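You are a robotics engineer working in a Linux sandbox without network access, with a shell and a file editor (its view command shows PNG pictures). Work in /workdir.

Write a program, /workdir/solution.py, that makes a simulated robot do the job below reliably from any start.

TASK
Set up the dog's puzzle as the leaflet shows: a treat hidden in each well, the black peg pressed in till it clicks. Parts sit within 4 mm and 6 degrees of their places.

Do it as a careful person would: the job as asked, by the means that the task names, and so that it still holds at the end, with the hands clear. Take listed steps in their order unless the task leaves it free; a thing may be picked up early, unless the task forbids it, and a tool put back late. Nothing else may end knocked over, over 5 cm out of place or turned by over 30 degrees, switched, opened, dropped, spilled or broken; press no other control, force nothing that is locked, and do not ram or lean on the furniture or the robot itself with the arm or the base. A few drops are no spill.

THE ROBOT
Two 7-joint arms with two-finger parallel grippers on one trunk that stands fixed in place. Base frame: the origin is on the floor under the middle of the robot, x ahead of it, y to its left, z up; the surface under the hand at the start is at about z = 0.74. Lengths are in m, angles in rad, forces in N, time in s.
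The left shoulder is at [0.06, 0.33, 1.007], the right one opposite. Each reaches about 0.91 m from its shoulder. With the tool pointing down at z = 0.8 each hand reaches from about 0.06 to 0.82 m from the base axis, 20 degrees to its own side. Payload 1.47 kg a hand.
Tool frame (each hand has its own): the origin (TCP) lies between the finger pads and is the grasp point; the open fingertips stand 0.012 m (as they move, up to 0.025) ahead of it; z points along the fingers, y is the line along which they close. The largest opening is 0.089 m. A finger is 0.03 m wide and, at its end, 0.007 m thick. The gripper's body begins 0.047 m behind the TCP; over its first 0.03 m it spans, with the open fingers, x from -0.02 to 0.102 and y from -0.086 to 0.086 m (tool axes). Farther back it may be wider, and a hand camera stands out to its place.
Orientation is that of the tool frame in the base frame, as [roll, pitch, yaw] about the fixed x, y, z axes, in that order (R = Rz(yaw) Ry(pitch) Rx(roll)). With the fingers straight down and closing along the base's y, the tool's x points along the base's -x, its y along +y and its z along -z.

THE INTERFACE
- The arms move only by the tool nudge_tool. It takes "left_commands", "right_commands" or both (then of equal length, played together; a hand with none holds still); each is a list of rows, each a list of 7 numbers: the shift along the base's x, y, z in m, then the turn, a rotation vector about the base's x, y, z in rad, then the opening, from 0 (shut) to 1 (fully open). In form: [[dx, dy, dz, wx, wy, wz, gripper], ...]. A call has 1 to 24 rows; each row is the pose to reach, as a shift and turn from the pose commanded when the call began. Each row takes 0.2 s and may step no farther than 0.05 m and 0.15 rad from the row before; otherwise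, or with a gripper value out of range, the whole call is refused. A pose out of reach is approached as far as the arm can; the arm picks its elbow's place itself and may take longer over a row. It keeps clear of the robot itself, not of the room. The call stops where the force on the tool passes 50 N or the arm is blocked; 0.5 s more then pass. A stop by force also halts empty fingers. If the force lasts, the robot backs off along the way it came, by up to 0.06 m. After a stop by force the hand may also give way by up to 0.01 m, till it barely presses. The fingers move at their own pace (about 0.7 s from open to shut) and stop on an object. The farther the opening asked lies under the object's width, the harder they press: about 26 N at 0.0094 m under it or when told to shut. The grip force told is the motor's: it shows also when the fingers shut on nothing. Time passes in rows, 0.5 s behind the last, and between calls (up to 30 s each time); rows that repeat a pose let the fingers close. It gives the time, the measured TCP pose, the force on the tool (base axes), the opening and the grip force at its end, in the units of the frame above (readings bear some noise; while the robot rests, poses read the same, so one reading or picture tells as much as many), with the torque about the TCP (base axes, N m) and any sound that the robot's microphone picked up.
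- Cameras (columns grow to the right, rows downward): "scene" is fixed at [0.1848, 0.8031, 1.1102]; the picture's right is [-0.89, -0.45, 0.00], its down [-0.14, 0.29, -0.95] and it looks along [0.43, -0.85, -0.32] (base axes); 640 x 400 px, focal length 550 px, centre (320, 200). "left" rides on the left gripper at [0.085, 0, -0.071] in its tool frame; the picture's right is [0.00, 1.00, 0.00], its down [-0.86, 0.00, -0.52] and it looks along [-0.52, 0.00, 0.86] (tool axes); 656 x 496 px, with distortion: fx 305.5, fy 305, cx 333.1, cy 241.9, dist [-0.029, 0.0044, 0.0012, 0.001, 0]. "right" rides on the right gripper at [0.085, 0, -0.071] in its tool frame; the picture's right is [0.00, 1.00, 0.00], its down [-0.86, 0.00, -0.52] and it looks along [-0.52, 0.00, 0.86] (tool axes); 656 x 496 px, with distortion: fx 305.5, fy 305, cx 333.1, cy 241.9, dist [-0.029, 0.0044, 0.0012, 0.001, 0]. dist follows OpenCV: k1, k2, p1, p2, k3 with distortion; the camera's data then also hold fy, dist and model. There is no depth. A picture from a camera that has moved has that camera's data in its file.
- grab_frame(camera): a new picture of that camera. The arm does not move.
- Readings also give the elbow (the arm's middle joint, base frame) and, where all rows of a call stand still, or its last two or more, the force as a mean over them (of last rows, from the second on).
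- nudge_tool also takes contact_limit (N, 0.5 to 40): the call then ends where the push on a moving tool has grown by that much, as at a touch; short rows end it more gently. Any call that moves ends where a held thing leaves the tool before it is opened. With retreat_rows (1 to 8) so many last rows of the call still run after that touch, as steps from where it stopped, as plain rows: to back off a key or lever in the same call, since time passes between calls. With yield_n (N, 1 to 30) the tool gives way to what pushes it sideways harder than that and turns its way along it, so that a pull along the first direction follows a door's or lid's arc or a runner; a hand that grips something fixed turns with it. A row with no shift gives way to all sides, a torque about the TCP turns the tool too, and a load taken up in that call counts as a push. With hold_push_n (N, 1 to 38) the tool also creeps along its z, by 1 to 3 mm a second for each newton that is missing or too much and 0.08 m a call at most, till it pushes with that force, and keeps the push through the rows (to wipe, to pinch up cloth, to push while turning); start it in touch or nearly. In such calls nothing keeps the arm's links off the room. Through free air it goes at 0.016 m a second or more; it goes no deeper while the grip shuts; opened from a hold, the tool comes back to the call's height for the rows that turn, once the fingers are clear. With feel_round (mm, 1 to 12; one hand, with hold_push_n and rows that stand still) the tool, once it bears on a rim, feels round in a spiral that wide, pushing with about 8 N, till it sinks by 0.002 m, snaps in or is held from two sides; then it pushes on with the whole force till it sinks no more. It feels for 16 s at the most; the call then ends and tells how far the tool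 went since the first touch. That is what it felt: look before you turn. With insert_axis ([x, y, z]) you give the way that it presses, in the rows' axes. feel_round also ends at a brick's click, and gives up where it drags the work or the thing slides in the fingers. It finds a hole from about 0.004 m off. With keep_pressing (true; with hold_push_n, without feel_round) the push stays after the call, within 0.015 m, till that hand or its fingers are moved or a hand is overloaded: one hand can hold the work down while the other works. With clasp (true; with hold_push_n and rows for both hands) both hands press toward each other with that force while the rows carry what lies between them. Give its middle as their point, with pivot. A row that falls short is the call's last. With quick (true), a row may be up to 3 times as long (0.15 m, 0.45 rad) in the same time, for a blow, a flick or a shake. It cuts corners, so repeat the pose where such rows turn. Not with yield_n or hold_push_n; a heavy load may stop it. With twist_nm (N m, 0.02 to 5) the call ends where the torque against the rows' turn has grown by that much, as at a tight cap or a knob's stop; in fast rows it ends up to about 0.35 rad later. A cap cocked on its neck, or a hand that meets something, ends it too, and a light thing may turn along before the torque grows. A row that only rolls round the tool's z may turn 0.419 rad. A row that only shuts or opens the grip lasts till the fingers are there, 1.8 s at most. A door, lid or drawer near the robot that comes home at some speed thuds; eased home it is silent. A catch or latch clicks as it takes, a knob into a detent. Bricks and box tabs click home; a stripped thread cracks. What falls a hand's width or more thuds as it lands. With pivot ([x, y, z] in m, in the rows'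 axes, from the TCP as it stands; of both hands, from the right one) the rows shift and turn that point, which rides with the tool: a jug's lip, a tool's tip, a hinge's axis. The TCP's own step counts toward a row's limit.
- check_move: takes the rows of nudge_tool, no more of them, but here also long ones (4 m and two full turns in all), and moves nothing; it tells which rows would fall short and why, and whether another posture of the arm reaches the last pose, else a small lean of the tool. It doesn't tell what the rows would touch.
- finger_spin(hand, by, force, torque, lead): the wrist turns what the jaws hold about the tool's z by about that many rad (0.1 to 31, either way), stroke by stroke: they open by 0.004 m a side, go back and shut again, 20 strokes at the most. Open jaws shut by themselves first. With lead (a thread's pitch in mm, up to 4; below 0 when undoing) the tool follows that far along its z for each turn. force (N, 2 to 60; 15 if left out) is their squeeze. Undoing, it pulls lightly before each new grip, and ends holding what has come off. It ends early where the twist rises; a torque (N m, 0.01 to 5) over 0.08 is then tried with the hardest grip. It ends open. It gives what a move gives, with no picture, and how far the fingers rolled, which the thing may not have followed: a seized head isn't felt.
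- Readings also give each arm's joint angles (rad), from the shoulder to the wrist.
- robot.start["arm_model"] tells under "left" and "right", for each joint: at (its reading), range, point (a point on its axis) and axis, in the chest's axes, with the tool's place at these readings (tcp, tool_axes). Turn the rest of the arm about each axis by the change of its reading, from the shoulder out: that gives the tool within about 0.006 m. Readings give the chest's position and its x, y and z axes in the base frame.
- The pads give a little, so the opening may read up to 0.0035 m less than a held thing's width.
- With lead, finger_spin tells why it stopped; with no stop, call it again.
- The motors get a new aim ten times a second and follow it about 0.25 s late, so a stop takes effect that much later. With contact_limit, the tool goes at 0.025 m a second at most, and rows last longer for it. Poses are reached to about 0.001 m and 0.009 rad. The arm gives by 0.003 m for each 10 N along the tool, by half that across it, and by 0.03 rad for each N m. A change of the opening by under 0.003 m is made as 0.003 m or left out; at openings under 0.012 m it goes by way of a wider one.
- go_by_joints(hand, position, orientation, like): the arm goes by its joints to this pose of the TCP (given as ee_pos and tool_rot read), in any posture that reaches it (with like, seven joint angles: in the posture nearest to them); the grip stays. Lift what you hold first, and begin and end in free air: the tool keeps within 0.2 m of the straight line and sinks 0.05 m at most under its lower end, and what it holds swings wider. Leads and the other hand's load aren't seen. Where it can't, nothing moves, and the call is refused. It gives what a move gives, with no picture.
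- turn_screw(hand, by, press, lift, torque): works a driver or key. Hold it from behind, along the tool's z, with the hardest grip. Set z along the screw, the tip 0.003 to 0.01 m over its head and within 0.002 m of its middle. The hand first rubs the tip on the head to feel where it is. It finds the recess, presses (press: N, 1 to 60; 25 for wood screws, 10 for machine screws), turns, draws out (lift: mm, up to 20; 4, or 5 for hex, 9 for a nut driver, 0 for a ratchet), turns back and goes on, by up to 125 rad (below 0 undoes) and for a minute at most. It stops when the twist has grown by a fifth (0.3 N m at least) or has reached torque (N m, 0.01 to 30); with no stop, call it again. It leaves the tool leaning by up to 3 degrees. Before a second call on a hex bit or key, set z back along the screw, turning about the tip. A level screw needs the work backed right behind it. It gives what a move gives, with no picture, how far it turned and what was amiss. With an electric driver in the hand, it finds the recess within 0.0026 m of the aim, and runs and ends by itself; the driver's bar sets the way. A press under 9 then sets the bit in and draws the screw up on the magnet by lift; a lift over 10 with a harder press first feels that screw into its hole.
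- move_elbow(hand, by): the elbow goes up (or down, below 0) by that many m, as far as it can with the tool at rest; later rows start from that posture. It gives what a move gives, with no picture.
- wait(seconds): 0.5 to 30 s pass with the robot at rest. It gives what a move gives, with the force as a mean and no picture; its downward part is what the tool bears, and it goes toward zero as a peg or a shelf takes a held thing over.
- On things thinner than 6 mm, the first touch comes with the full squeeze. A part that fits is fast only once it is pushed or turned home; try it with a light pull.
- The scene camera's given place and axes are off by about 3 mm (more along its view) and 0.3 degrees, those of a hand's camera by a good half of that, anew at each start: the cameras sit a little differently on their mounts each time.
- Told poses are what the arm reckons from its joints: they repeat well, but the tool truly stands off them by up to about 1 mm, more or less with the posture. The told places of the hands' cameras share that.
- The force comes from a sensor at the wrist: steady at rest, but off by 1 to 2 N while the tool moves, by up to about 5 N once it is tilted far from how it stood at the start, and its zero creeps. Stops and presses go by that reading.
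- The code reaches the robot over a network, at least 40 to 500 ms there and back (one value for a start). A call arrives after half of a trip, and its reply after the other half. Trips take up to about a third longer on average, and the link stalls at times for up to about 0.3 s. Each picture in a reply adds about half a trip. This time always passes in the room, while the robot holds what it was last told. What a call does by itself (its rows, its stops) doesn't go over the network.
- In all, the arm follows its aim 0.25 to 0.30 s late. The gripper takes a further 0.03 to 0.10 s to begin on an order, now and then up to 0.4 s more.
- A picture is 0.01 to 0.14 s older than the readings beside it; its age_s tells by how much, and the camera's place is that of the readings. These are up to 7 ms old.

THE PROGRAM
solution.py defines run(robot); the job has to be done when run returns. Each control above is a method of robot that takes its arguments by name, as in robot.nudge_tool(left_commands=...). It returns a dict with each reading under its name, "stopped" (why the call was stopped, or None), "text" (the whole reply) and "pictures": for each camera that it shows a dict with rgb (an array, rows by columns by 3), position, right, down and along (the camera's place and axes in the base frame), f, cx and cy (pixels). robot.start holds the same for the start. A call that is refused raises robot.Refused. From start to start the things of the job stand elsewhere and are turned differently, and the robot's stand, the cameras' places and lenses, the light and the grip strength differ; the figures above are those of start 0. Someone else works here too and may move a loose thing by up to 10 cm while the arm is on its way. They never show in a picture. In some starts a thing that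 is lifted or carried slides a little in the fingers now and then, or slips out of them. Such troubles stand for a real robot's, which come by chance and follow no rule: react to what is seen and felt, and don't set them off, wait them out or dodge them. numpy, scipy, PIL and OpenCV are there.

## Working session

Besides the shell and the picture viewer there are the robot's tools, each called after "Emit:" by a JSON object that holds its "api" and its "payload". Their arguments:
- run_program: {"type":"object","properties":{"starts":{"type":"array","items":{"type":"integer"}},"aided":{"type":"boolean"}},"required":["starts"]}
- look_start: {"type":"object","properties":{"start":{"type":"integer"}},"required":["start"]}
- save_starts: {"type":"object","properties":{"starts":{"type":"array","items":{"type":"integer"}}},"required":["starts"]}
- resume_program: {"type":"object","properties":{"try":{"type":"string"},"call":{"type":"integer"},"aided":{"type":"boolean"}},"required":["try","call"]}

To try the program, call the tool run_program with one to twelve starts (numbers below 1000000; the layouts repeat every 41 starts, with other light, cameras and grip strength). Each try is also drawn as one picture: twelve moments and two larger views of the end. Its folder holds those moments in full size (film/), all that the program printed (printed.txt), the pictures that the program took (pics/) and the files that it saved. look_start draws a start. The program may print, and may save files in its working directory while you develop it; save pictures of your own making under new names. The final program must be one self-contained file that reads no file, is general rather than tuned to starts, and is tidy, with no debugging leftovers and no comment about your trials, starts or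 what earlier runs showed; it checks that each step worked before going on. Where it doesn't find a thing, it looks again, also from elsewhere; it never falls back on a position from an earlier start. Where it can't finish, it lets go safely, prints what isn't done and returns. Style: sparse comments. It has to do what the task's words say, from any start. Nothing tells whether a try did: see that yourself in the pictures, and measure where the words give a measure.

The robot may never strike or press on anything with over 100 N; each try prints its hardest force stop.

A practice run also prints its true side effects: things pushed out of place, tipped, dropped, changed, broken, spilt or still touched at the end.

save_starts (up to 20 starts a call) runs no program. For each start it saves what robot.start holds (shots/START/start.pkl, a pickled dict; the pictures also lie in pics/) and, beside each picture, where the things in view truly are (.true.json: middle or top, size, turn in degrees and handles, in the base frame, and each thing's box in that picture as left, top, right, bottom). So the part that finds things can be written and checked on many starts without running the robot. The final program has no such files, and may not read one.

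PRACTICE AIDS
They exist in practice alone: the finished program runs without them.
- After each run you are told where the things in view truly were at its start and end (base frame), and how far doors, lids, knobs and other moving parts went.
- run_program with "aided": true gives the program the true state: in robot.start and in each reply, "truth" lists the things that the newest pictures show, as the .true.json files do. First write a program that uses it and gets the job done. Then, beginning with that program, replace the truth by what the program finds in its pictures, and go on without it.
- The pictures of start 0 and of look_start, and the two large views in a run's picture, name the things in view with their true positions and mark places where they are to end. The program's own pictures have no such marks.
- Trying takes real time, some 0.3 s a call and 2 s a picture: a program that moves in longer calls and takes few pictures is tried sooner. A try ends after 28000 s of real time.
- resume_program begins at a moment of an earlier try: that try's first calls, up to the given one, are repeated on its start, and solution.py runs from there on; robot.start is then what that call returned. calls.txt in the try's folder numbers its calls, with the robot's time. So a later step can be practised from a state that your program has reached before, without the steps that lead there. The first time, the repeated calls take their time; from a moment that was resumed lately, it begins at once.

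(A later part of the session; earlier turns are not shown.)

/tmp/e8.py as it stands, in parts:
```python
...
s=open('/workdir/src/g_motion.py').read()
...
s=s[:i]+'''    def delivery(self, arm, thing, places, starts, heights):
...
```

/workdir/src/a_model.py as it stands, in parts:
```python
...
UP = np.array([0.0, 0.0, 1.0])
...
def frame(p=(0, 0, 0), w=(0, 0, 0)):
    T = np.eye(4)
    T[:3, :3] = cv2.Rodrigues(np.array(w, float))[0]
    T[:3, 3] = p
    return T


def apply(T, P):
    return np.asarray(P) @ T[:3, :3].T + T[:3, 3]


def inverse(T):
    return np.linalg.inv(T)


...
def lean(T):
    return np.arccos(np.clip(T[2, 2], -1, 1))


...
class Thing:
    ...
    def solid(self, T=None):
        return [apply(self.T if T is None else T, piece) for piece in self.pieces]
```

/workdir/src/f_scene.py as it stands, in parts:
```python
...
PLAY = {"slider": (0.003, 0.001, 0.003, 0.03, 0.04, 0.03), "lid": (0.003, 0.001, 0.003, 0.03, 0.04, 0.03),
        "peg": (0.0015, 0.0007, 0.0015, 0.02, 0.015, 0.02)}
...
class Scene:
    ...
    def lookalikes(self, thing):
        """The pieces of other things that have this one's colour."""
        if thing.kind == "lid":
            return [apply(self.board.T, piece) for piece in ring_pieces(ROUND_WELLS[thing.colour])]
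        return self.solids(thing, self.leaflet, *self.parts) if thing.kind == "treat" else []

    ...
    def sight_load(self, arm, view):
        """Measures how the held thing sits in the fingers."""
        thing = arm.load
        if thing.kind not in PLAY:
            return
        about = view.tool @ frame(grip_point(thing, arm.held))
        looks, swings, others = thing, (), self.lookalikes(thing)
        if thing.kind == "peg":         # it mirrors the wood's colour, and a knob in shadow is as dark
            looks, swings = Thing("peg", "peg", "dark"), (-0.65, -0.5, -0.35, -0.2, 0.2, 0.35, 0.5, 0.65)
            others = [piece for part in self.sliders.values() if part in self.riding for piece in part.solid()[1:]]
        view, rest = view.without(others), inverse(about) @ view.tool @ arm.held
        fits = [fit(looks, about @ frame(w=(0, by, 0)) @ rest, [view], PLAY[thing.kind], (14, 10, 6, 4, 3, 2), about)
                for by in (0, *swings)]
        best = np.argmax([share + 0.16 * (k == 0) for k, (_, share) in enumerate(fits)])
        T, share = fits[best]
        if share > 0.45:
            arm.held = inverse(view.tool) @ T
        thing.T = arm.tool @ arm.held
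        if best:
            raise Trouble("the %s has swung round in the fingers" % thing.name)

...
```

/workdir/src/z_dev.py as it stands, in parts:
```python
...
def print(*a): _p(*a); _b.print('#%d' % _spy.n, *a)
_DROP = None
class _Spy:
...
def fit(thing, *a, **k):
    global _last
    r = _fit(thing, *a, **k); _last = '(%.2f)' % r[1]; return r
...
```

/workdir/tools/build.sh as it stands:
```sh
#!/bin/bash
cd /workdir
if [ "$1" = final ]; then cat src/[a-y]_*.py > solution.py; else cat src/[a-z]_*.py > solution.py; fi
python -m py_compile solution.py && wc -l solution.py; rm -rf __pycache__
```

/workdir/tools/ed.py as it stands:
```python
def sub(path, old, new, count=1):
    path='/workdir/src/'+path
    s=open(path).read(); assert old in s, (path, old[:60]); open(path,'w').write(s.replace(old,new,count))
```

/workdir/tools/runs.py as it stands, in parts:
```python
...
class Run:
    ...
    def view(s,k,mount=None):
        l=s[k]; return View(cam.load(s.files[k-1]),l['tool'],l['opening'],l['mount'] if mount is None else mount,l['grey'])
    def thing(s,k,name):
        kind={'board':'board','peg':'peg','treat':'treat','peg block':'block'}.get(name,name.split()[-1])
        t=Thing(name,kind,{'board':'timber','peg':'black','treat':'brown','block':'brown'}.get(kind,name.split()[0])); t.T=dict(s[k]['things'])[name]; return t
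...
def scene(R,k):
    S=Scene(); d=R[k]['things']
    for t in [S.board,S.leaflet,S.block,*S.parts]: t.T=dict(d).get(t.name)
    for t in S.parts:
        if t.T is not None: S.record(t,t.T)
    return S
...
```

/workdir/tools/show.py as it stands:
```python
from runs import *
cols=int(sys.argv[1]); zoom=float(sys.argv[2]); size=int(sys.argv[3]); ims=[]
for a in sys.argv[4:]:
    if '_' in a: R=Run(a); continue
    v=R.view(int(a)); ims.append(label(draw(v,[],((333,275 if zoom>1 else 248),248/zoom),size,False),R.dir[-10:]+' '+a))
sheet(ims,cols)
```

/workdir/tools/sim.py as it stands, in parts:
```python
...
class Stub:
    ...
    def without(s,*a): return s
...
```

View /workdir/view/a.png

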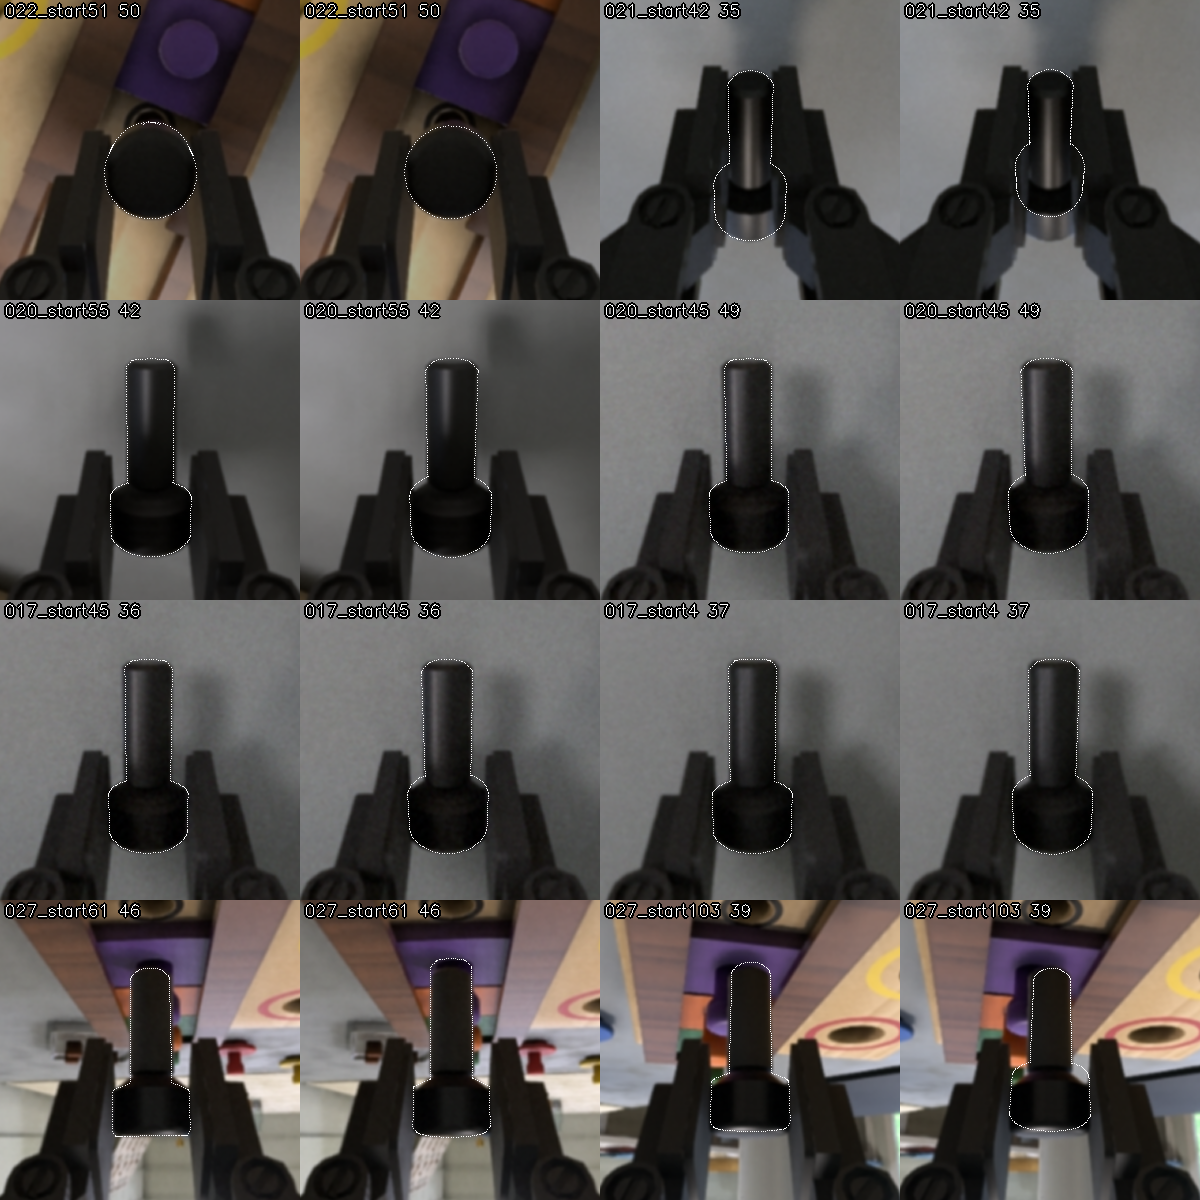

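```bash
cd /workdir/tools; ls ../runs/023_start20/pics/*.png | sed -n 33,48p | xargs -n1 basename | tr '\n' ' '; cat > t40.py <<'EOF'
from runs import *
from multiprocessing import Pool
np.set_printoptions(precision=2,suppress=True,linewidth=200); cv2.setNumThreads(1)
def cases():
    for d in sorted(glob.glob('/workdir/runs/01[7-9]_*')+glob.glob('/workdir/runs/02[0-247]_*')):
        if not os.path.exists(d+'/looks.pkl'): continue
        R=Run(os.path.basename(d))
        for k,l in enumerate(R.L,1):
            if l['load']=='peg': yield os.path.basename(d),k
SW=(-.65,-.5,-.35,-.2,.2,.35,.5,.65)
def curve(v,S,held,h):
    peg=Thing('peg','peg','dark'); about=v.tool@frame(apply(held,UP*h))
    v=v.without([p for s in S.sliders.values() if s in S.riding for p in s.solid()[1:]])
    n=np.cross((0,1,0),held[:3,2]); out=[]
    for w in [0*n]+[by*n for by in (-.24,-.12,.12,.24)]+[(0,by,0) for by in SW]:
        out.append(fit(peg,about@frame(w=w)@inverse(about)@v.tool@held,[v],PLAY['peg'],(14,10,6,4,3,2),about)[1])
    out=np.array(out); return out[0],out[1:5]-out[0],out[5:]-out[0]
def one(c):
    R=Run(c[0]); l=R[c[1]]; v=R.view(c[1]); S=scene(R,c[1]); held=l['held']
    h=.045 if .02<l['opening']<.03 else .012 if l['opening']<.02 else .026
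    return (c,l['chain'][:5],held[:3,2],np.degrees(lean(v.tool@held)),*curve(v,S,held,h))
if __name__=='__main__':
    rows=Pool(2).map(one,list(cases())); print(len(rows))
    for r in sorted(rows,key=lambda r:-max(r[5].max(),np.delete(r[6],[3,4]).max()))[:10]: print('%s %s %s lean %.0f share %.2f askew %s swing %s'%r)
    print('low shares'); 
    for r in sorted(rows,key=lambda r:r[4])[:10]: print('%s %s %s lean %.0f share %.2f askew %s swing %s'%r)
    R=Run('024_start20'); d='/workdir/runs/023_start20/pics/'; grey=view(d+'011_right').grey
    for k in (219,222,230): print(k,*curve(view(d+'%d_right'%k,.0236,grey,R[36]['mount']),scene(R,37),R[37]['held'],.045))
EOF
OMP_NUM_THREADS=1 python t40.py
```

```text
150_right.png 157_right.png 169_right.png 171_right.png 178_right.png 185_right.png 196_right.png 199_right.png 204_right.png 206_right.png 214_right.png 219_right.png 222_right.png 230_right.png 241_right.png 243_right.png 169
('027_start61', 38) bring [0.98 0.   0.22] lean 83 share 0.22 askew [ 0.57  0.6   0.05 -0.01] swing [ 0.   -0.08 -0.03  0.03  0.04  0.1   0.17  0.35]
('022_start51', 50) hover [ 0.47  0.   -0.88] lean 0 share 0.40 askew [ 0.08 -0.03  0.13  0.26] swing [-0.17  0.17  0.39  0.35  0.02 -0.08 -0.15 -0.17]
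('022_start51', 49) bring [ 0.47  0.   -0.88] lean 57 share 0.70 askew [-0.15  0.02  0.09 -0.06] swing [-0.35  0.   -0.05 -0.11 -0.3  -0.45 -0.36 -0.42]
('019_start56', 34) bring [ 0.99 -0.   -0.14] lean 82 share 0.46 askew [ 0.   -0.1  -0.12 -0.04] swing [-0.33 -0.28 -0.19 -0.12 -0.02  0.09  0.02  0.08]
('022_start47', 36) hover [ 0.03 -0.99 -0.12] lean 83 share 0.67 askew [-0.01 -0.    0.01  0.01] swing [-0.03 -0.04  0.09 -0.01  0.02  0.02  0.02 -0.05]
('022_start49', 36) hover [ 0.05  0.99 -0.12] lean 83 share 0.85 askew [ 0.08  0.07 -0.02 -0.05] swing [-0.17  0.06  0.07  0.07 -0.01 -0.02 -0.04 -0.04]
('022_start54', 71) bring [-0.   -0.99 -0.13] lean 83 share 0.65 askew [-0.09 -0.01  0.05  0.08] swing [ 0.04  0.04  0.03  0.03  0.02 -0.05 -0.13 -0.14]
('022_start54', 72) hover [ 0.04 -1.   -0.08] lean 85 share 0.69 askew [-0.    0.01 -0.    0.06] swing [ 0.05  0.03  0.05  0.16 -0.03  0.02  0.   -0.01]
('022_start46', 43) bring [ 0.02  0.99 -0.13] lean 83 share 0.58 askew [ 0.03  0.03 -0.    0.01] swing [ 0.02  0.04  0.03  0.01  0.02  0.   -0.01 -0.09]
('024_start25', 33) bring [-0.99  0.   -0.13] lean 83 share 0.69 askew [-0.44 -0.2  -0.18 -0.54] swing [-0.22 -0.29 -0.21 -0.14  0.1   0.04 -0.2  -0.35]
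low shares
('027_start61', 38) bring [0.98 0.   0.22] lean 83 share 0.22 askew [ 0.57  0.6   0.05 -0.01] swing [ 0.   -0.08 -0.03  0.03  0.04  0.1   0.17  0.35]
('022_start51', 50) hover [ 0.47  0.   -0.88] lean 0 share 0.40 askew [ 0.08 -0.03  0.13  0.26] swing [-0.17  0.17  0.39  0.35  0.02 -0.08 -0.15 -0.17]
('022_start53', 49) bring [-0.57 -0.   -0.82] lean 83 share 0.45 askew [-0.43 -0.4  -0.35 -0.4 ] swing [-0.41 -0.32 -0.29 -0.25 -0.09 -0.3  -0.33 -0.34]
('019_start56', 34) bring [ 0.99 -0.   -0.14] lean 82 share 0.46 askew [ 0.   -0.1  -0.12 -0.04] swing [-0.33 -0.28 -0.19 -0.12 -0.02  0.09  0.02  0.08]
('027_start65', 42) hover [-0.56 -0.   -0.83] lean 0 share 0.49 askew [-0.22 -0.11 -0.07 -0.29] swing [-0.21 -0.17 -0.12  0.08  0.07  0.03 -0.01  0.02]
('022_start46', 43) bring [ 0.02  0.99 -0.13] lean 83 share 0.58 askew [ 0.03  0.03 -0.    0.01] swing [ 0.02  0.04  0.03  0.01  0.02  0.   -0.01 -0.09]
('027_start24', 41) hover [-0.57  0.   -0.82] lean 0 share 0.60 askew [-0.38 -0.06 -0.19 -0.25] swing [-0.3  -0.23 -0.17 -0.04  0.01 -0.08 -0.12 -0.14]
('027_start103', 39) hover [-0.57 -0.01 -0.83] lean 0 share 0.61 askew [-0.25 -0.15 -0.18 -0.42] swing [-0.05  0.01  0.    0.15  0.01 -0.05 -0.17 -0.11]
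('022_start47', 35) bring [ 0.02 -0.99 -0.13] lean 83 share 0.61 askew [ 0.01 -0.01 -0.01 -0.  ] swing [-0.04  0.01 -0.02 -0.01 -0.02 -0.07 -0.1  -0.14]
('027_start61', 39) hover [ 0.91  0.   -0.42] lean 63 share 0.62 askew [-0.26 -0.12 -0.06 -0.06] swing [-0.36 -0.3  -0.22 -0.13 -0.06 -0.   -0.04 -0.22]
219 0.310126582278481 [-0.29 -0.07 -0.15 -0.28] [ 0.35  0.59  0.46  0.15 -0.01  0.04  0.12 -0.02]
222 0.4878048780487805 [-0.32 -0.31 -0.21 -0.29] [ 0.12  0.1   0.29  0.04  0.06  0.01  0.09 -0.1 ]
230 0.20238095238095238 [-0.05 -0.08 -0.03 -0.08] [0.29 0.57 0.32 0.   0.04 0.17 0.08 0.19]
```

```bash
cd /workdir/tools; python - <<'EOF'
from ed import sub
sub('f_scene.py','''        looks, swings, others = thing, (), self.lookalikes(thing)
        if thing.kind == "peg":         # it mirrors the wood's colour, and a knob in shadow is as dark
            looks, swings = Thing("peg", "peg", "dark"), (-0.65, -0.5, -0.35, -0.2, 0.2, 0.35, 0.5, 0.65)
            others = [piece for part in self.sliders.values() if part in self.riding for piece in part.solid()[1:]]
        view, rest = view.without(others), inverse(about) @ view.tool @ arm.held
        fits = [fit(looks, about @ frame(w=(0, by, 0)) @ rest, [view], PLAY[thing.kind], (14, 10, 6, 4, 3, 2), about)
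                for by in (0, *swings)]
        best = np.argmax([share + 0.16 * (k == 0) for k, (_, share) in enumerate(fits)])
''','''        looks, turns, others = thing, [(0, 0, 0)], self.lookalikes(thing)
        if thing.kind == "peg":         # it mirrors the wood's colour, and a knob in shadow is as dark
            looks = Thing("peg", "peg", "dark")
            others = [piece for part in self.sliders.values() if part in self.riding for piece in part.solid()[1:]]
            turns += [(0, by, 0) for by in (-0.65, -0.5, -0.35, 0.35, 0.5, 0.65)]
            turns += [np.cross((0, by, 0), arm.held[:3, 2]) for by in (-0.24, -0.12, 0.12, 0.24)]
        view, rest = view.without(others), inverse(about) @ view.tool @ arm.held
        fits = [fit(looks, about @ frame(w=turn) @ rest, [view], PLAY[thing.kind], (14, 10, 6, 4, 3, 2), about)
                for turn in turns]
        best = np.argmax([share + 0.2 * (k == 0) for k, (_, share) in enumerate(fits)])
''')
sub('f_scene.py','"the %s has swung round in the fingers"','"the %s has turned in the fingers"')
EOF
cd /workdir; sed -i 's/^_DROP = None/_DROP = ({"treat":.1,"slider":.15,"lid":.2,"peg":.4},2,(.15,.98))/' src/z_dev.py; tools/build.sh
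```

```text
1916 solution.py
```

Emit:
{"api": "run_program", "payload": {"starts": [61,45,104,108,109,110,143,147], "aided": true}}

```text
start 61: the program ran to its end; ended at 667 s after 329 calls; force stops 0; side effects: none; picture: runs/028_start61/film.png
truly, at the start (base frame, m): puzzle board middle [0.598, -0.054, 0.763], turned -97.0 degrees; dog treat middle [0.761, 0.287, 0.752], turned -129.0 degrees; dog treat middle [0.743, 0.246, 0.752], turned -122.0 degrees; dog treat middle [0.725, 0.205, 0.752], turned -115.0 degrees; dog treat middle [0.804, 0.269, 0.752], turned -108.0 degrees; dog treat middle [0.785, 0.227, 0.752], turned -101.0 degrees; dog treat middle [0.767, 0.186, 0.752], turned -94.0 degrees; blue lid middle [0.507, 0.181, 0.759], turned 121.0 degrees; red lid middle [0.607, 0.285, 0.759], turned -42.0 degrees; yellow lid middle [0.517, 0.398, 0.759], turned 143.0 degrees; orange slider middle [0.727, -0.502, 0.757], turned -19.0 degrees; purple slider middle [0.487, -0.394, 0.757], turned -54.0 degrees; green slider middle [0.637, -0.431, 0.757], turned -53.0 degrees; locking peg middle [0.748, -0.276, 0.75], turned -74.0 degrees; peg block middle [0.707, -0.323, 0.749], turned -90.0 degrees
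truly, at the end (base frame, m): puzzle board middle [0.598, -0.054, 0.763], turned -97.0 degrees; blue lid middle [0.536, -0.142, 0.784], turned 105.0 degrees; red lid middle [0.56, 0.047, 0.784], turned -73.0 degrees; yellow lid middle [0.548, -0.048, 0.784], turned 98.0 degrees; orange slider middle [0.65, 0.001, 0.789], turned 83.0 degrees; purple slider middle [0.645, -0.051, 0.789], turned -97.0 degrees; green slider middle [0.657, 0.05, 0.789], turned -97.0 degrees; locking peg middle [0.639, -0.087, 0.773], turned -161.0 degrees; peg block middle [0.707, -0.323, 0.749], turned -90.0 degrees
#154 Trying again: the peg slipped out of the fingers
#193 Trying again: the peg slipped out of the fingers
#211 Trying again: the peg has shifted
#329 The puzzle is set up.
#329 real 1489 cpu 80

start 45: the program ran to its end; ended at 665 s after 324 calls; force stops 0; side effects: none; picture: runs/028_start45/film.png
truly, at the start (base frame, m): puzzle board middle [0.583, -0.105, 0.763], turned -89.0 degrees; dog treat middle [0.647, 0.22, 0.752], turned -95.0 degrees; dog treat middle [0.655, 0.175, 0.752], turned -88.0 degrees; dog treat middle [0.663, 0.131, 0.752], turned -81.0 degrees; dog treat middle [0.692, 0.228, 0.752], turned -74.0 degrees; dog treat middle [0.7, 0.183, 0.752], turned -67.0 degrees; dog treat middle [0.708, 0.139, 0.752], turned -60.0 degrees; blue lid middle [0.56, 0.251, 0.759], turned 41.0 degrees; red lid middle [0.929, 0.255, 0.759], turned -136.0 degrees; yellow lid middle [0.591, 0.398, 0.759], turned 174.0 degrees; orange slider middle [0.756, -0.18, 0.757], turned 1.0 degrees; purple slider middle [0.438, -0.356, 0.757], turned 113.0 degrees; green slider middle [0.433, -0.241, 0.757], turned 16.0 degrees; locking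 peg middle [0.761, -0.095, 0.75], turned -111.0 degrees; treat dish middle [0.677, 0.179, 0.746], turned -80.0 degrees; peg block middle [0.707, -0.323, 0.749], turned -90.0 degrees
truly, at the end (base frame, m): puzzle board middle [0.583, -0.105, 0.763], turned -89.0 degrees; blue lid middle [0.534, -0.201, 0.784], turned -29.0 degrees; red lid middle [0.532, -0.011, 0.784], turned -92.0 degrees; yellow lid middle [0.533, -0.105, 0.784], turned 114.0 degrees; orange slider middle [0.627, -0.045, 0.789], turned 91.0 degrees; purple slider middle [0.627, -0.095, 0.789], turned 92.0 degrees; green slider middle [0.626, 0.006, 0.789], turned 91.0 degrees; locking peg middle [0.628, -0.132, 0.773], turned 36.0 degrees
#167 Trying again: the peg slipped out of the fingers
#260 Trying again: the blue lid slipped out of the fingers
#324 The puzzle is set up.
#324 real 1598 cpu 69

start 104: the program ran to its end; ended at 429 s after 164 calls; force stops 0; side effects: none; picture: runs/028_start104/film.png
truly, at the start (base frame, m): puzzle board middle [0.59, -0.056, 0.763], turned -91.0 degrees; dog treat middle [0.625, 0.264, 0.752], turned -98.0 degrees; dog treat middle [0.631, 0.219, 0.752], turned -91.0 degrees; dog treat middle [0.637, 0.175, 0.752], turned -84.0 degrees; dog treat middle [0.671, 0.27, 0.752], turned -77.0 degrees; dog treat middle [0.676, 0.225, 0.752], turned -70.0 degrees; dog treat middle [0.682, 0.181, 0.752], turned -63.0 degrees; blue lid middle [0.652, 0.383, 0.759], turned -26.0 degrees; red lid middle [0.777, 0.305, 0.759], turned -149.0 degrees; yellow lid middle [0.765, 0.124, 0.759], turned -130.0 degrees; orange slider middle [0.5, -0.281, 0.757], turned -101.0 degrees; purple slider middle [0.622, -0.304, 0.757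], turned 87.0 degrees; green slider middle [0.611, -0.444, 0.757], turned 33.0 degrees; locking peg middle [0.698, -0.261, 0.75], turned 55.0 degrees; cup lid middle [0.597, 0.807, 0.747], turned -90.0 degrees; grounds cup middle [0.587, 0.907, 0.774], turned -90.0 degrees
truly, at the end (base frame, m): puzzle board middle [0.59, -0.056, 0.763], turned -91.0 degrees; dog treat middle [0.625, 0.264, 0.752], turned -98.0 degrees; dog treat middle [0.639, 0.053, 0.755], turned -91.0 degrees; dog treat middle [0.64, -0.046, 0.755], turned -98.0 degrees; dog treat middle [0.671, 0.27, 0.752], turned -77.0 degrees; dog treat middle [0.677, 0.225, 0.752], turned -70.0 degrees; dog treat middle [0.637, 0.003, 0.755], turned -94.0 degrees; blue lid middle [0.652, 0.383, 0.759], turned -26.0 degrees; red lid middle [0.777, 0.305, 0.759], turned -149.0 degrees; yellow lid middle [0.765, 0.124, 0.759], turned -130.0 degrees; orange slider middle [0.572, -0.298, 0.757], turned 116.0 degrees; purple slider middle [0.623, -0.304, 0.757], turned 87.0 degrees; green slider middle [0.636, 0.054, 0.789], turned 89.0 degrees; locking peg middle [0.698, -0.261, 0.75], turned 55.0 degrees
#106 Trying again: the orange slider slipped out of the fingers
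#114 Trying again: there is no way to bring the orange slider
#122 Trying again: there is no way to bring the orange slider
#130 Trying again: there is no way to bring the orange slider
#138 Trying again: there is no way to bring the orange slider
#146 Trying again: there is no way to bring the orange slider
#154 Trying again: there is no way to bring the orange slider
#163 Trying again: there is no way to bring the orange slider
#163 Stopped: too many setbacks
#164 Not done: orange slider, purple slider, peg, treats in the ringed wells, blue lid, yellow lid, red lid
#164 real 949 cpu 129

start 108: the program ran to its end; ended at 708 s after 347 calls; force stops 0; side effects: none; picture: runs/028_start108/film.png
truly, at the start (base frame, m): puzzle board middle [0.589, -0.044, 0.763], turned 106.0 degrees; dog treat middle [0.706, 0.27, 0.752], turned -111.0 degrees; dog treat middle [0.701, 0.225, 0.752], turned -104.0 degrees; dog treat middle [0.696, 0.18, 0.752], turned -97.0 degrees; dog treat middle [0.751, 0.265, 0.752], turned -90.0 degrees; dog treat middle [0.747, 0.22, 0.752], turned -83.0 degrees; dog treat middle [0.742, 0.176, 0.752], turned -76.0 degrees; blue lid middle [0.484, 0.195, 0.759], turned 77.0 degrees; red lid middle [0.567, 0.222, 0.759], turned -73.0 degrees; yellow lid middle [0.622, 0.358, 0.759], turned 120.0 degrees; orange slider middle [0.595, -0.29, 0.757], turned -31.0 degrees; purple slider middle [0.482, -0.287, 0.757], turned -168.0 degrees; green slider middle [0.779, -0.427, 0.757], turned 71.0 degrees; locking peg middle [0.676, -0.263, 0.75], turned -148.0 degrees; treat dish middle [0.724, 0.223, 0.746], turned -96.0 degrees
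truly, at the end (base frame, m): puzzle board middle [0.588, -0.044, 0.763], turned 106.0 degrees; dog treat middle [0.641, 0.105, 0.78], turned -66.0 degrees; blue lid middle [0.61, 0.061, 0.784], turned 63.0 degrees; red lid middle [0.662, -0.121, 0.784], turned -24.0 degrees; yellow lid middle [0.635, -0.031, 0.784], turned 89.0 degrees; orange slider middle [0.562, -0.114, 0.789], turned -74.0 degrees; purple slider middle [0.546, -0.063, 0.789], turned -74.0 degrees; green slider middle [0.575, -0.163, 0.789], turned 106.0 degrees; locking peg middle [0.537, -0.03, 0.773], turned -51.0 degrees
#169 Trying again: the peg slipped out of the fingers
#260 Trying again: the treat slipped out of the fingers
#347 The puzzle is set up.
#347 real 1652 cpu 91

start 109: the program ran to its end; ended at 725 s after 369 calls; force stops 0; side effects: none; picture: runs/028_start109/film.png
truly, at the start (base frame, m): puzzle board middle [0.569, -0.118, 0.763], turned 87.0 degrees; dog treat middle [0.644, 0.242, 0.752], turned -94.0 degrees; dog treat middle [0.652, 0.198, 0.752], turned -87.0 degrees; dog treat middle [0.661, 0.153, 0.752], turned -80.0 degrees; dog treat middle [0.689, 0.251, 0.752], turned -73.0 degrees; dog treat middle [0.698, 0.206, 0.752], turned -66.0 degrees; dog treat middle [0.706, 0.162, 0.752], turned -59.0 degrees; blue lid middle [0.7, 0.38, 0.759], turned 83.0 degrees; red lid middle [0.619, 0.429, 0.759], turned -26.0 degrees; yellow lid middle [0.468, 0.335, 0.759], turned -102.0 degrees; orange slider middle [0.558, -0.334, 0.757], turned 45.0 degrees; purple slider middle [0.73, -0.173, 0.757], turned 77.0 degrees; green slider middle [0.678, -0.47, 0.757], turned 120.0 degrees; locking peg middle [0.722, 0.035, 0.75],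 turned 100.0 degrees; cup lid middle [0.597, 0.807, 0.747], turned -90.0 degrees; grounds cup middle [0.587, 0.907, 0.774], turned -90.0 degrees
truly, at the end (base frame, m): puzzle board middle [0.569, -0.118, 0.763], turned 87.0 degrees; blue lid middle [0.624, -0.025, 0.784], turned 43.0 degrees; red lid middle [0.615, -0.215, 0.784], turned -141.0 degrees; yellow lid middle [0.62, -0.12, 0.784], turned -172.0 degrees; orange slider middle [0.521, -0.175, 0.789], turned 87.0 degrees; purple slider middle [0.525, -0.124, 0.789], turned 87.0 degrees; green slider middle [0.52, -0.227, 0.789], turned 87.0 degrees; locking peg middle [0.525, -0.089, 0.773], turned -99.0 degrees
#62 Trying again: the fingers did not close on the treat
#151 Trying again: the purple slider slipped out of the fingers
#195 Trying again: the peg slipped out of the fingers
#216 Trying again: the peg has turned in the fingers
#253 Trying again: the peg has shifted
#369 The puzzle is set up.
#369 real 1707 cpu 84

start 110: the program ran to its end; ended at 801 s after 399 calls; force stops 0; side effects: none; picture: runs/028_start110/film.png
truly, at the start (base frame, m): puzzle board middle [0.526, -0.02, 0.763], turned -173.0 degrees; dog treat middle [0.673, 0.258, 0.752], turned -123.0 degrees; dog treat middle [0.659, 0.216, 0.752], turned -116.0 degrees; dog treat middle [0.645, 0.173, 0.752], turned -109.0 degrees; dog treat middle [0.717, 0.244, 0.752], turned -102.0 degrees; dog treat middle [0.703, 0.201, 0.752], turned -95.0 degrees; dog treat middle [0.689, 0.159, 0.752], turned -88.0 degrees; blue lid middle [0.51, 0.211, 0.759], turned -68.0 degrees; red lid middle [0.828, 0.308, 0.759], turned 43.0 degrees; yellow lid middle [0.69, 0.359, 0.759], turned 97.0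 degrees; orange slider middle [0.586, -0.467, 0.757], turned 173.0 degrees; purple slider middle [0.513, -0.335, 0.757], turned -86.0 degrees; green slider middle [0.501, -0.219, 0.757], turned 174.0 degrees; locking peg middle [0.605, -0.259, 0.75], turned -165.0 degrees; treat dish middle [0.681, 0.209, 0.746], turned -108.0 degrees
truly, at the end (base frame, m): puzzle board middle [0.525, -0.021, 0.763], turned -173.0 degrees; blue lid middle [0.423, 0.016, 0.784], turned -99.0 degrees; red lid middle [0.612, 0.04, 0.784], turned -7.0 degrees; yellow lid middle [0.519, 0.028, 0.784], turned 70.0 degrees; orange slider middle [0.589, -0.058, 0.789], turned -172.0 degrees; purple slider middle [0.539, -0.064, 0.789], turned 8.0 degrees; green slider middle [0.64, -0.052, 0.789], turned -172.0 degrees; locking peg middle [0.503, -0.07, 0.773], turned 123.0 degrees
#129 Trying again: the purple slider slipped out of the fingers
#178 Trying again: the peg slipped out of the fingers
#243 Trying again: the peg is not in its hole
#267 Trying again: the peg has turned in the fingers
#399 The puzzle is set up.
#399 real 1915 cpu 90

start 143: the program ran to its end; ended at 718 s after 346 calls; force stops 0; side effects: none; picture: runs/028_start143/film.png
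truly, at the start (base frame, m): puzzle board middle [0.598, -0.054, 0.763], turned -97.0 degrees; dog treat middle [0.761, 0.287, 0.752], turned -129.0 degrees; dog treat middle [0.743, 0.246, 0.752], turned -122.0 degrees; dog treat middle [0.725, 0.205, 0.752], turned -115.0 degrees; dog treat middle [0.803, 0.269, 0.752], turned -108.0 degrees; dog treat middle [0.785, 0.228, 0.752], turned -101.0 degrees; dog treat middle [0.767, 0.187, 0.752], turned -94.0 degrees; blue lid middle [0.507, 0.181, 0.759], turned 121.0 degrees; red lid middle [0.607, 0.286, 0.759], turned -42.0 degrees; yellow lid middle [0.517, 0.398, 0.759], turned 143.0 degrees; orange slider middle [0.727, -0.502, 0.757], turned -19.0 degrees; purple slider middle [0.487, -0.394, 0.757], turned -54.0 degrees; green slider middle [0.638, -0.43, 0.757], turned -53.0 degrees; locking peg middle [0.748, -0.275, 0.75], turned -74.0 degrees
truly, at the end (base frame, m): puzzle board middle [0.599, -0.054, 0.763], turned -97.0 degrees; blue lid middle [0.537, -0.142, 0.784], turned 101.0 degrees; red lid middle [0.561, 0.047, 0.784], turned -51.0 degrees; yellow lid middle [0.548, -0.047, 0.784], turned 97.0 degrees; orange slider middle [0.652, 0.0, 0.789], turned 83.0 degrees; purple slider middle [0.645, -0.053, 0.789], turned -97.0 degrees; green slider middle [0.658, 0.05, 0.789], turned -97.0 degrees; locking peg middle [0.64, -0.087, 0.773], turned 170.0 degrees
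#76 Trying again: the fingers did not close on the green slider
#190 Trying again: the peg slipped out of the fingers
#206 Trying again: there is no way to bring the peg
#346 The puzzle is set up.
#346 real 1858 cpu 83

start 147: the program ran to its end; ended at 975 s after 455 calls; force stops 0; side effects: none; picture: runs/028_start147/film.png
truly, at the start (base frame, m): puzzle board middle [0.499, -0.03, 0.763], turned 12.0 degrees; dog treat middle [0.67, 0.311, 0.752], turned -122.0 degrees; dog treat middle [0.656, 0.268, 0.752], turned -115.0 degrees; dog treat middle [0.643, 0.225, 0.752], turned -108.0 degrees; dog treat middle [0.714, 0.297, 0.752], turned -101.0 degrees; dog treat middle [0.7, 0.254, 0.752], turned -94.0 degrees; dog treat middle [0.687, 0.211, 0.752], turned -87.0 degrees; blue lid middle [0.799, 0.284, 0.759], turned -29.0 degrees; red lid middle [0.812, 0.38, 0.759], turned -126.0 degrees; yellow lid middle [0.673, 0.409, 0.759], turned -71.0 degrees; orange slider middle [0.791, -0.398, 0.757], turned -87.0 degrees; purple slider middle [0.746, -0.184, 0.757], turned -41.0 degrees; green slider middle [0.616, -0.317, 0.757], turned 11.0 degrees; locking peg middle [0.633, -0.407, 0.75], turned 6.0 degrees; peg block middle [0.707, -0.273, 0.749], turned -90.0 degrees
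truly, at the end (base frame, m): puzzle board middle [0.499, -0.03, 0.763], turned 12.0 degrees; blue lid middle [0.603, -0.059, 0.784], turned -53.0 degrees; red lid middle [0.416, -0.098, 0.784], turned 148.0 degrees; yellow lid middle [0.509, -0.079, 0.784], turned -130.0 degrees; orange slider middle [0.433, 0.003, 0.789], turned 12.0 degrees; purple slider middle [0.482, 0.013, 0.789], turned 12.0 degrees; green slider middle [0.382, -0.007, 0.789], turned 11.0 degrees; locking peg middle [0.517, 0.02, 0.773], turned -155.0 degrees
#73 Trying again: the treat slipped out of the fingers
#161 Trying again: the peg slipped out of the fingers
#239 Trying again: the peg was not found
#289 Trying again: the peg was not found
#320 Trying again: the peg has turned in the fingers
#455 The puzzle is set up.
#455 real 2142 cpu 105
```

```bash
cd /workdir; grep -B12 -A32 "^Trying again: the orange slider slipped" runs/028_start104/log.txt | grep -v "^#[0-9]* t[0-9]* . \(go\|park\|view_of\|swing\)" | cut -c1-200; echo; grep -B12 -A60 "^Trying again: the treat slipped" runs/028_start108/log.txt | grep -v "^#[0-9]* t[0-9]* . \(go\|park\|view_of\|swing\)" | cut -c1-200
```

```text
    track_board (0.99) {0.98} board [591.1  -56.57 763.38] yaw -90.9 lean 0.0 | err [ 1.1  -0.57  0.38] yaw -91.0 tilt 0
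    sight True [0.97] green slider [637.8   53.46 789.34] yaw -90.9 lean 0.0 | err [ 1.8  -0.54  0.34] yaw 89.0 tilt 0
    plan right orange slider cost 0.70 [ 0.5  -0.28  0.78  1.83  0.    0.  ]
#97 t198 r take<bring  [ 501.5 -282.2  830.4] F [0.0, 0.5, 0.8] op 42.5/0  
#98 LOOK 24 right take<bring
    sight True [0.94] orange slider [ 500.48 -281.43  756.61] yaw 79.0 lean 0.0 | err [ 0.48 -0.43 -0.39] yaw -101.0 tilt 0
#99 t200 r take<bring  [ 500.2 -281.3  802.6] F [0.4, 0.5, 0.6] op 42.5/0  
#100 t202 r take<bring {'contact_limit': 4} [ 500.7 -281.6  780.9] F [0.2, 0.3, 0.9] op 42.5/0  
#101 t203 r grip<take  [ 500.7 -281.6  781. ] F [0.1, 0.4, 1.2] op 20.4/28  
#102 t206 r bring<slide {'contact_limit': 8} [ 500.9 -281.2  810.7] F [0.0, 0.3, 0.7] op 20.4/28  
#105 t211 r hover<set_down  [ 604.  -190.1  861.2] F [0.2, 0.2, 0.8] op 0.0/22 {'stopped': 'DEV DROP orange slider'} [ 0.27  0.41 -0.02  1.81  0.01  0.92 -1.72]
#106 t212 r grip<hover  [ 604.  -190.1  861.2] F [0.1, 0.2, 0.7] op 0.0/22  
Trying again: the orange slider slipped out of the fingers
#108 LOOK 25 right view_of<locate
#110 LOOK 26 right view_of<examine
#112 LOOK 27 right view_of<examine
#114 LOOK 28 right view_of<examine
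    examine True [0.85] orange slider [ 572.07 -297.63  757.28] yaw -63.9 lean 128.1 | err [0.07 0.37 0.28] yaw 116.0 tilt 128
    plan None orange slider cost inf None
    stages [0.64 0.64 0.64 0.64 0.64 0.64 0.64 0.64 0.64 0.64 0.64 0.64]
    plan None orange slider cost inf None
Trying again: there is no way to bring the orange slider
#116 LOOK 29 right view_of<locate
#118 LOOK 30 right view_of<examine
#120 LOOK 31 right view_of<examine
#122 LOOK 32 right view_of<examine
    examine True [0.83] orange slider [ 572.14 -297.48  757.43] yaw -63.7 lean 127.8 | err [0.14 0.52 0.43] yaw 116.0 tilt 128
    plan None orange slider cost inf None
    stages [0.82 0.82 0.82 0.82 0.82 0.82 0.82 0.82 0.82 0.82 0.82 0.82]
    plan None orange slider cost inf None
Trying again: there is no way to bring the orange slider
#124 LOOK 33 right view_of<locate
#126 LOOK 34 right view_of<examine
#128 LOOK 35 right view_of<examine

    holds_treat True yellow <1.88>
    count_treats ['green', 'orange', 'purple', 'red', 'yellow'] 1
    plan left treat cost 0.79 [ 0.75  0.27  0.78 -1.57  0.    0.  ]
#251 t518 l take<bring  [752.4 265.1 826.5] F [0.1, -0.5, 0.2] op 27.1/0  
#252 LOOK 57 left take<bring
    sight True [0.75] treat [751.98 265.27 751.85] yaw 0.4 lean 0.0 | err [ 0.98  0.27 -0.15] yaw -90.0 tilt 0
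#253 t520 l take<bring  [752.2 264.9 798.7] F [0.2, -0.5, 0.2] op 27.1/0  
#254 t522 l take<bring {'contact_limit': 4} [751.9 264.6 775.6] F [0.1, -0.5, 0.0] op 27.1/0  
#255 t523 l grip<take  [752.  264.7 776. ] F [0.4, -0.3, 0.5] op 16.3/10  
#256 t525 l bring<fill {'contact_limit': 8} [751.9 264.6 806.9] F [0.1, -0.3, -0.2] op 16.3/10  
#259 t530 l hover<set_down  [616.7  67.1 852.1] F [0.5, -0.4, -0.1] op 12.9/0 {'stopped': 'DEV DROP treat'} [ 0.74  0.64 -0.38  1.54  0.26  1.02 -1.02]
#260 t532 l grip<hover  [616.7  67.2 852.1] F [0.4, -0.6, -0.2] op 12.9/0  
Trying again: the treat slipped out of the fingers
#262 LOOK 58 left view_of<check_well
    track_board (0.87) {0.91} board [589.06 -44.17 763.02] yaw 105.6 lean 0.0 | err [ 1.06 -0.17  0.02] yaw 106.0 tilt 0
    holds_treat False blue <0.09>
#264 LOOK 59 left view_of<count_treats
#268 LOOK 60 right view_of<count_treats
#270 LOOK 61 right view_of<count_treats
#274 LOOK 62 left view_of<count_treats
    note_stray <0.76> []
#276 LOOK 63 left view_of<count_treats
#278 LOOK 64 left view_of<count_treats
#281 LOOK 65 right view_of<count_treats
#283 LOOK 66 right view_of<count_treats
#285 LOOK 67 right view_of<count_treats
#288 LOOK 68 left view_of<count_treats
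#291 LOOK 69 right view_of<count_treats
#294 LOOK 70 left view_of<check_well
    track_board (0.89) {0.92} board [588.98 -43.89 763.04] yaw 105.6 lean 0.0 | err [0.98 0.11 0.04] yaw 106.0 tilt 0
    holds_treat False blue <0.06>
    count_treats ['blue', 'green', 'orange', 'purple', 'red', 'yellow'] 0
    plan left blue lid cost 0.58 [ 0.48  0.2   0.79 -1.83  0.    0.  ]
#295 t603 l take<bring  [484.1 195.8 836.3] F [0.1, -0.4, -0.5] op 44.4/0  
#296 LOOK 71 left take<bring
    sight True [0.96] blue lid [484.76 196.15 758.22] yaw -0.7 lean 0.0 | err [ 0.76  1.15 -0.78] yaw 77.0 tilt 0
#297 t605 l take<bring  [485.2 196.2 807. ] F [0.0, -0.2, -0.4] op 44.4/0  
#298 t607 l take<bring {'contact_limit': 4} [485.  196.5 784.5] F [0.0, -0.3, -0.4] op 44.4/0  
#299 t608 l grip<take  [485.  196.5 784.6] F [0.2, -0.4, 0.0] op 20.7/28  
#300 t611 l bring<cover {'contact_limit': 8} [485.2 197.3 814.9] F [0.0, -0.3, -0.4] op 20.7/28  
#301 t614 l hover<set_down  [611.7  61.3 843.8] F [0.2, -0.3, -0.7] op 20.7/28  
#302 LOOK 72 left hover<set_down
    sight_load (0.88) grip [-0.05 -0.41 12.55] axis [ 0.01  0.01 -1.  ] blue lid [612.21  61.11 817.75] yaw -15.8 lean 0.5 | err [ 1.21  1.11 -1.25] yaw 62.0 tilt 1
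    track_board (0.96) {0.96} board [589.04 -43.94 763.01] yaw 105.7 lean 0.0 | err [1.04 0.06 0.01] yaw 106.0 tilt 0
#303 t615 l set_down<bring  [611.1  61.  821.3] F [0.3, -0.4, -0.6] op 20.7/28  
#304 t618 l set_down<bring {'contact_limit': 4} [611.5  61.8 813.9] F [0.0, -0.5, -0.6] op 20.7/28 {'stopped': 'stopped in row 7 (left hand): the force on the tool changed by as much as was asked'} [ 
#305 t618 l grip<set_down  [611.7  61.9 814. ] F [0.0, -0.4, -0.7] op 20.7/28  
#306 t634 l set_down<bring {'hold_push_n': 8, 'insert_axis': [0, 0, -1], 'feel_round': 4} [611.6  62.1 808.3] F [-0.8, 0.0, 1.6] op 20.7/28 {'stopped': 'stopped in row 3 (left hand): it sank and bears
#307 t635 l set_down<bring  [611.7  61.7 810. ] F [0.1, -0.6, -0.9] op 20.7/28  
#308 t637 l grip<release  [611.7  61.8 810.1] F [0.0, -0.4, -0.6] op 28.1/0  
#309 t639 l rise<release  [612.3  61.1 870.1] F [0.1, -0.4, -0.5] op 28.1/0  
#310 LOOK 73 left cover<next_step
```

```bash
cd /workdir/tools; python show.py 3 1.3 420 028_start104 26 27 28 028_start108 58 59 60 61 62 70
```

```text
(no output)
```

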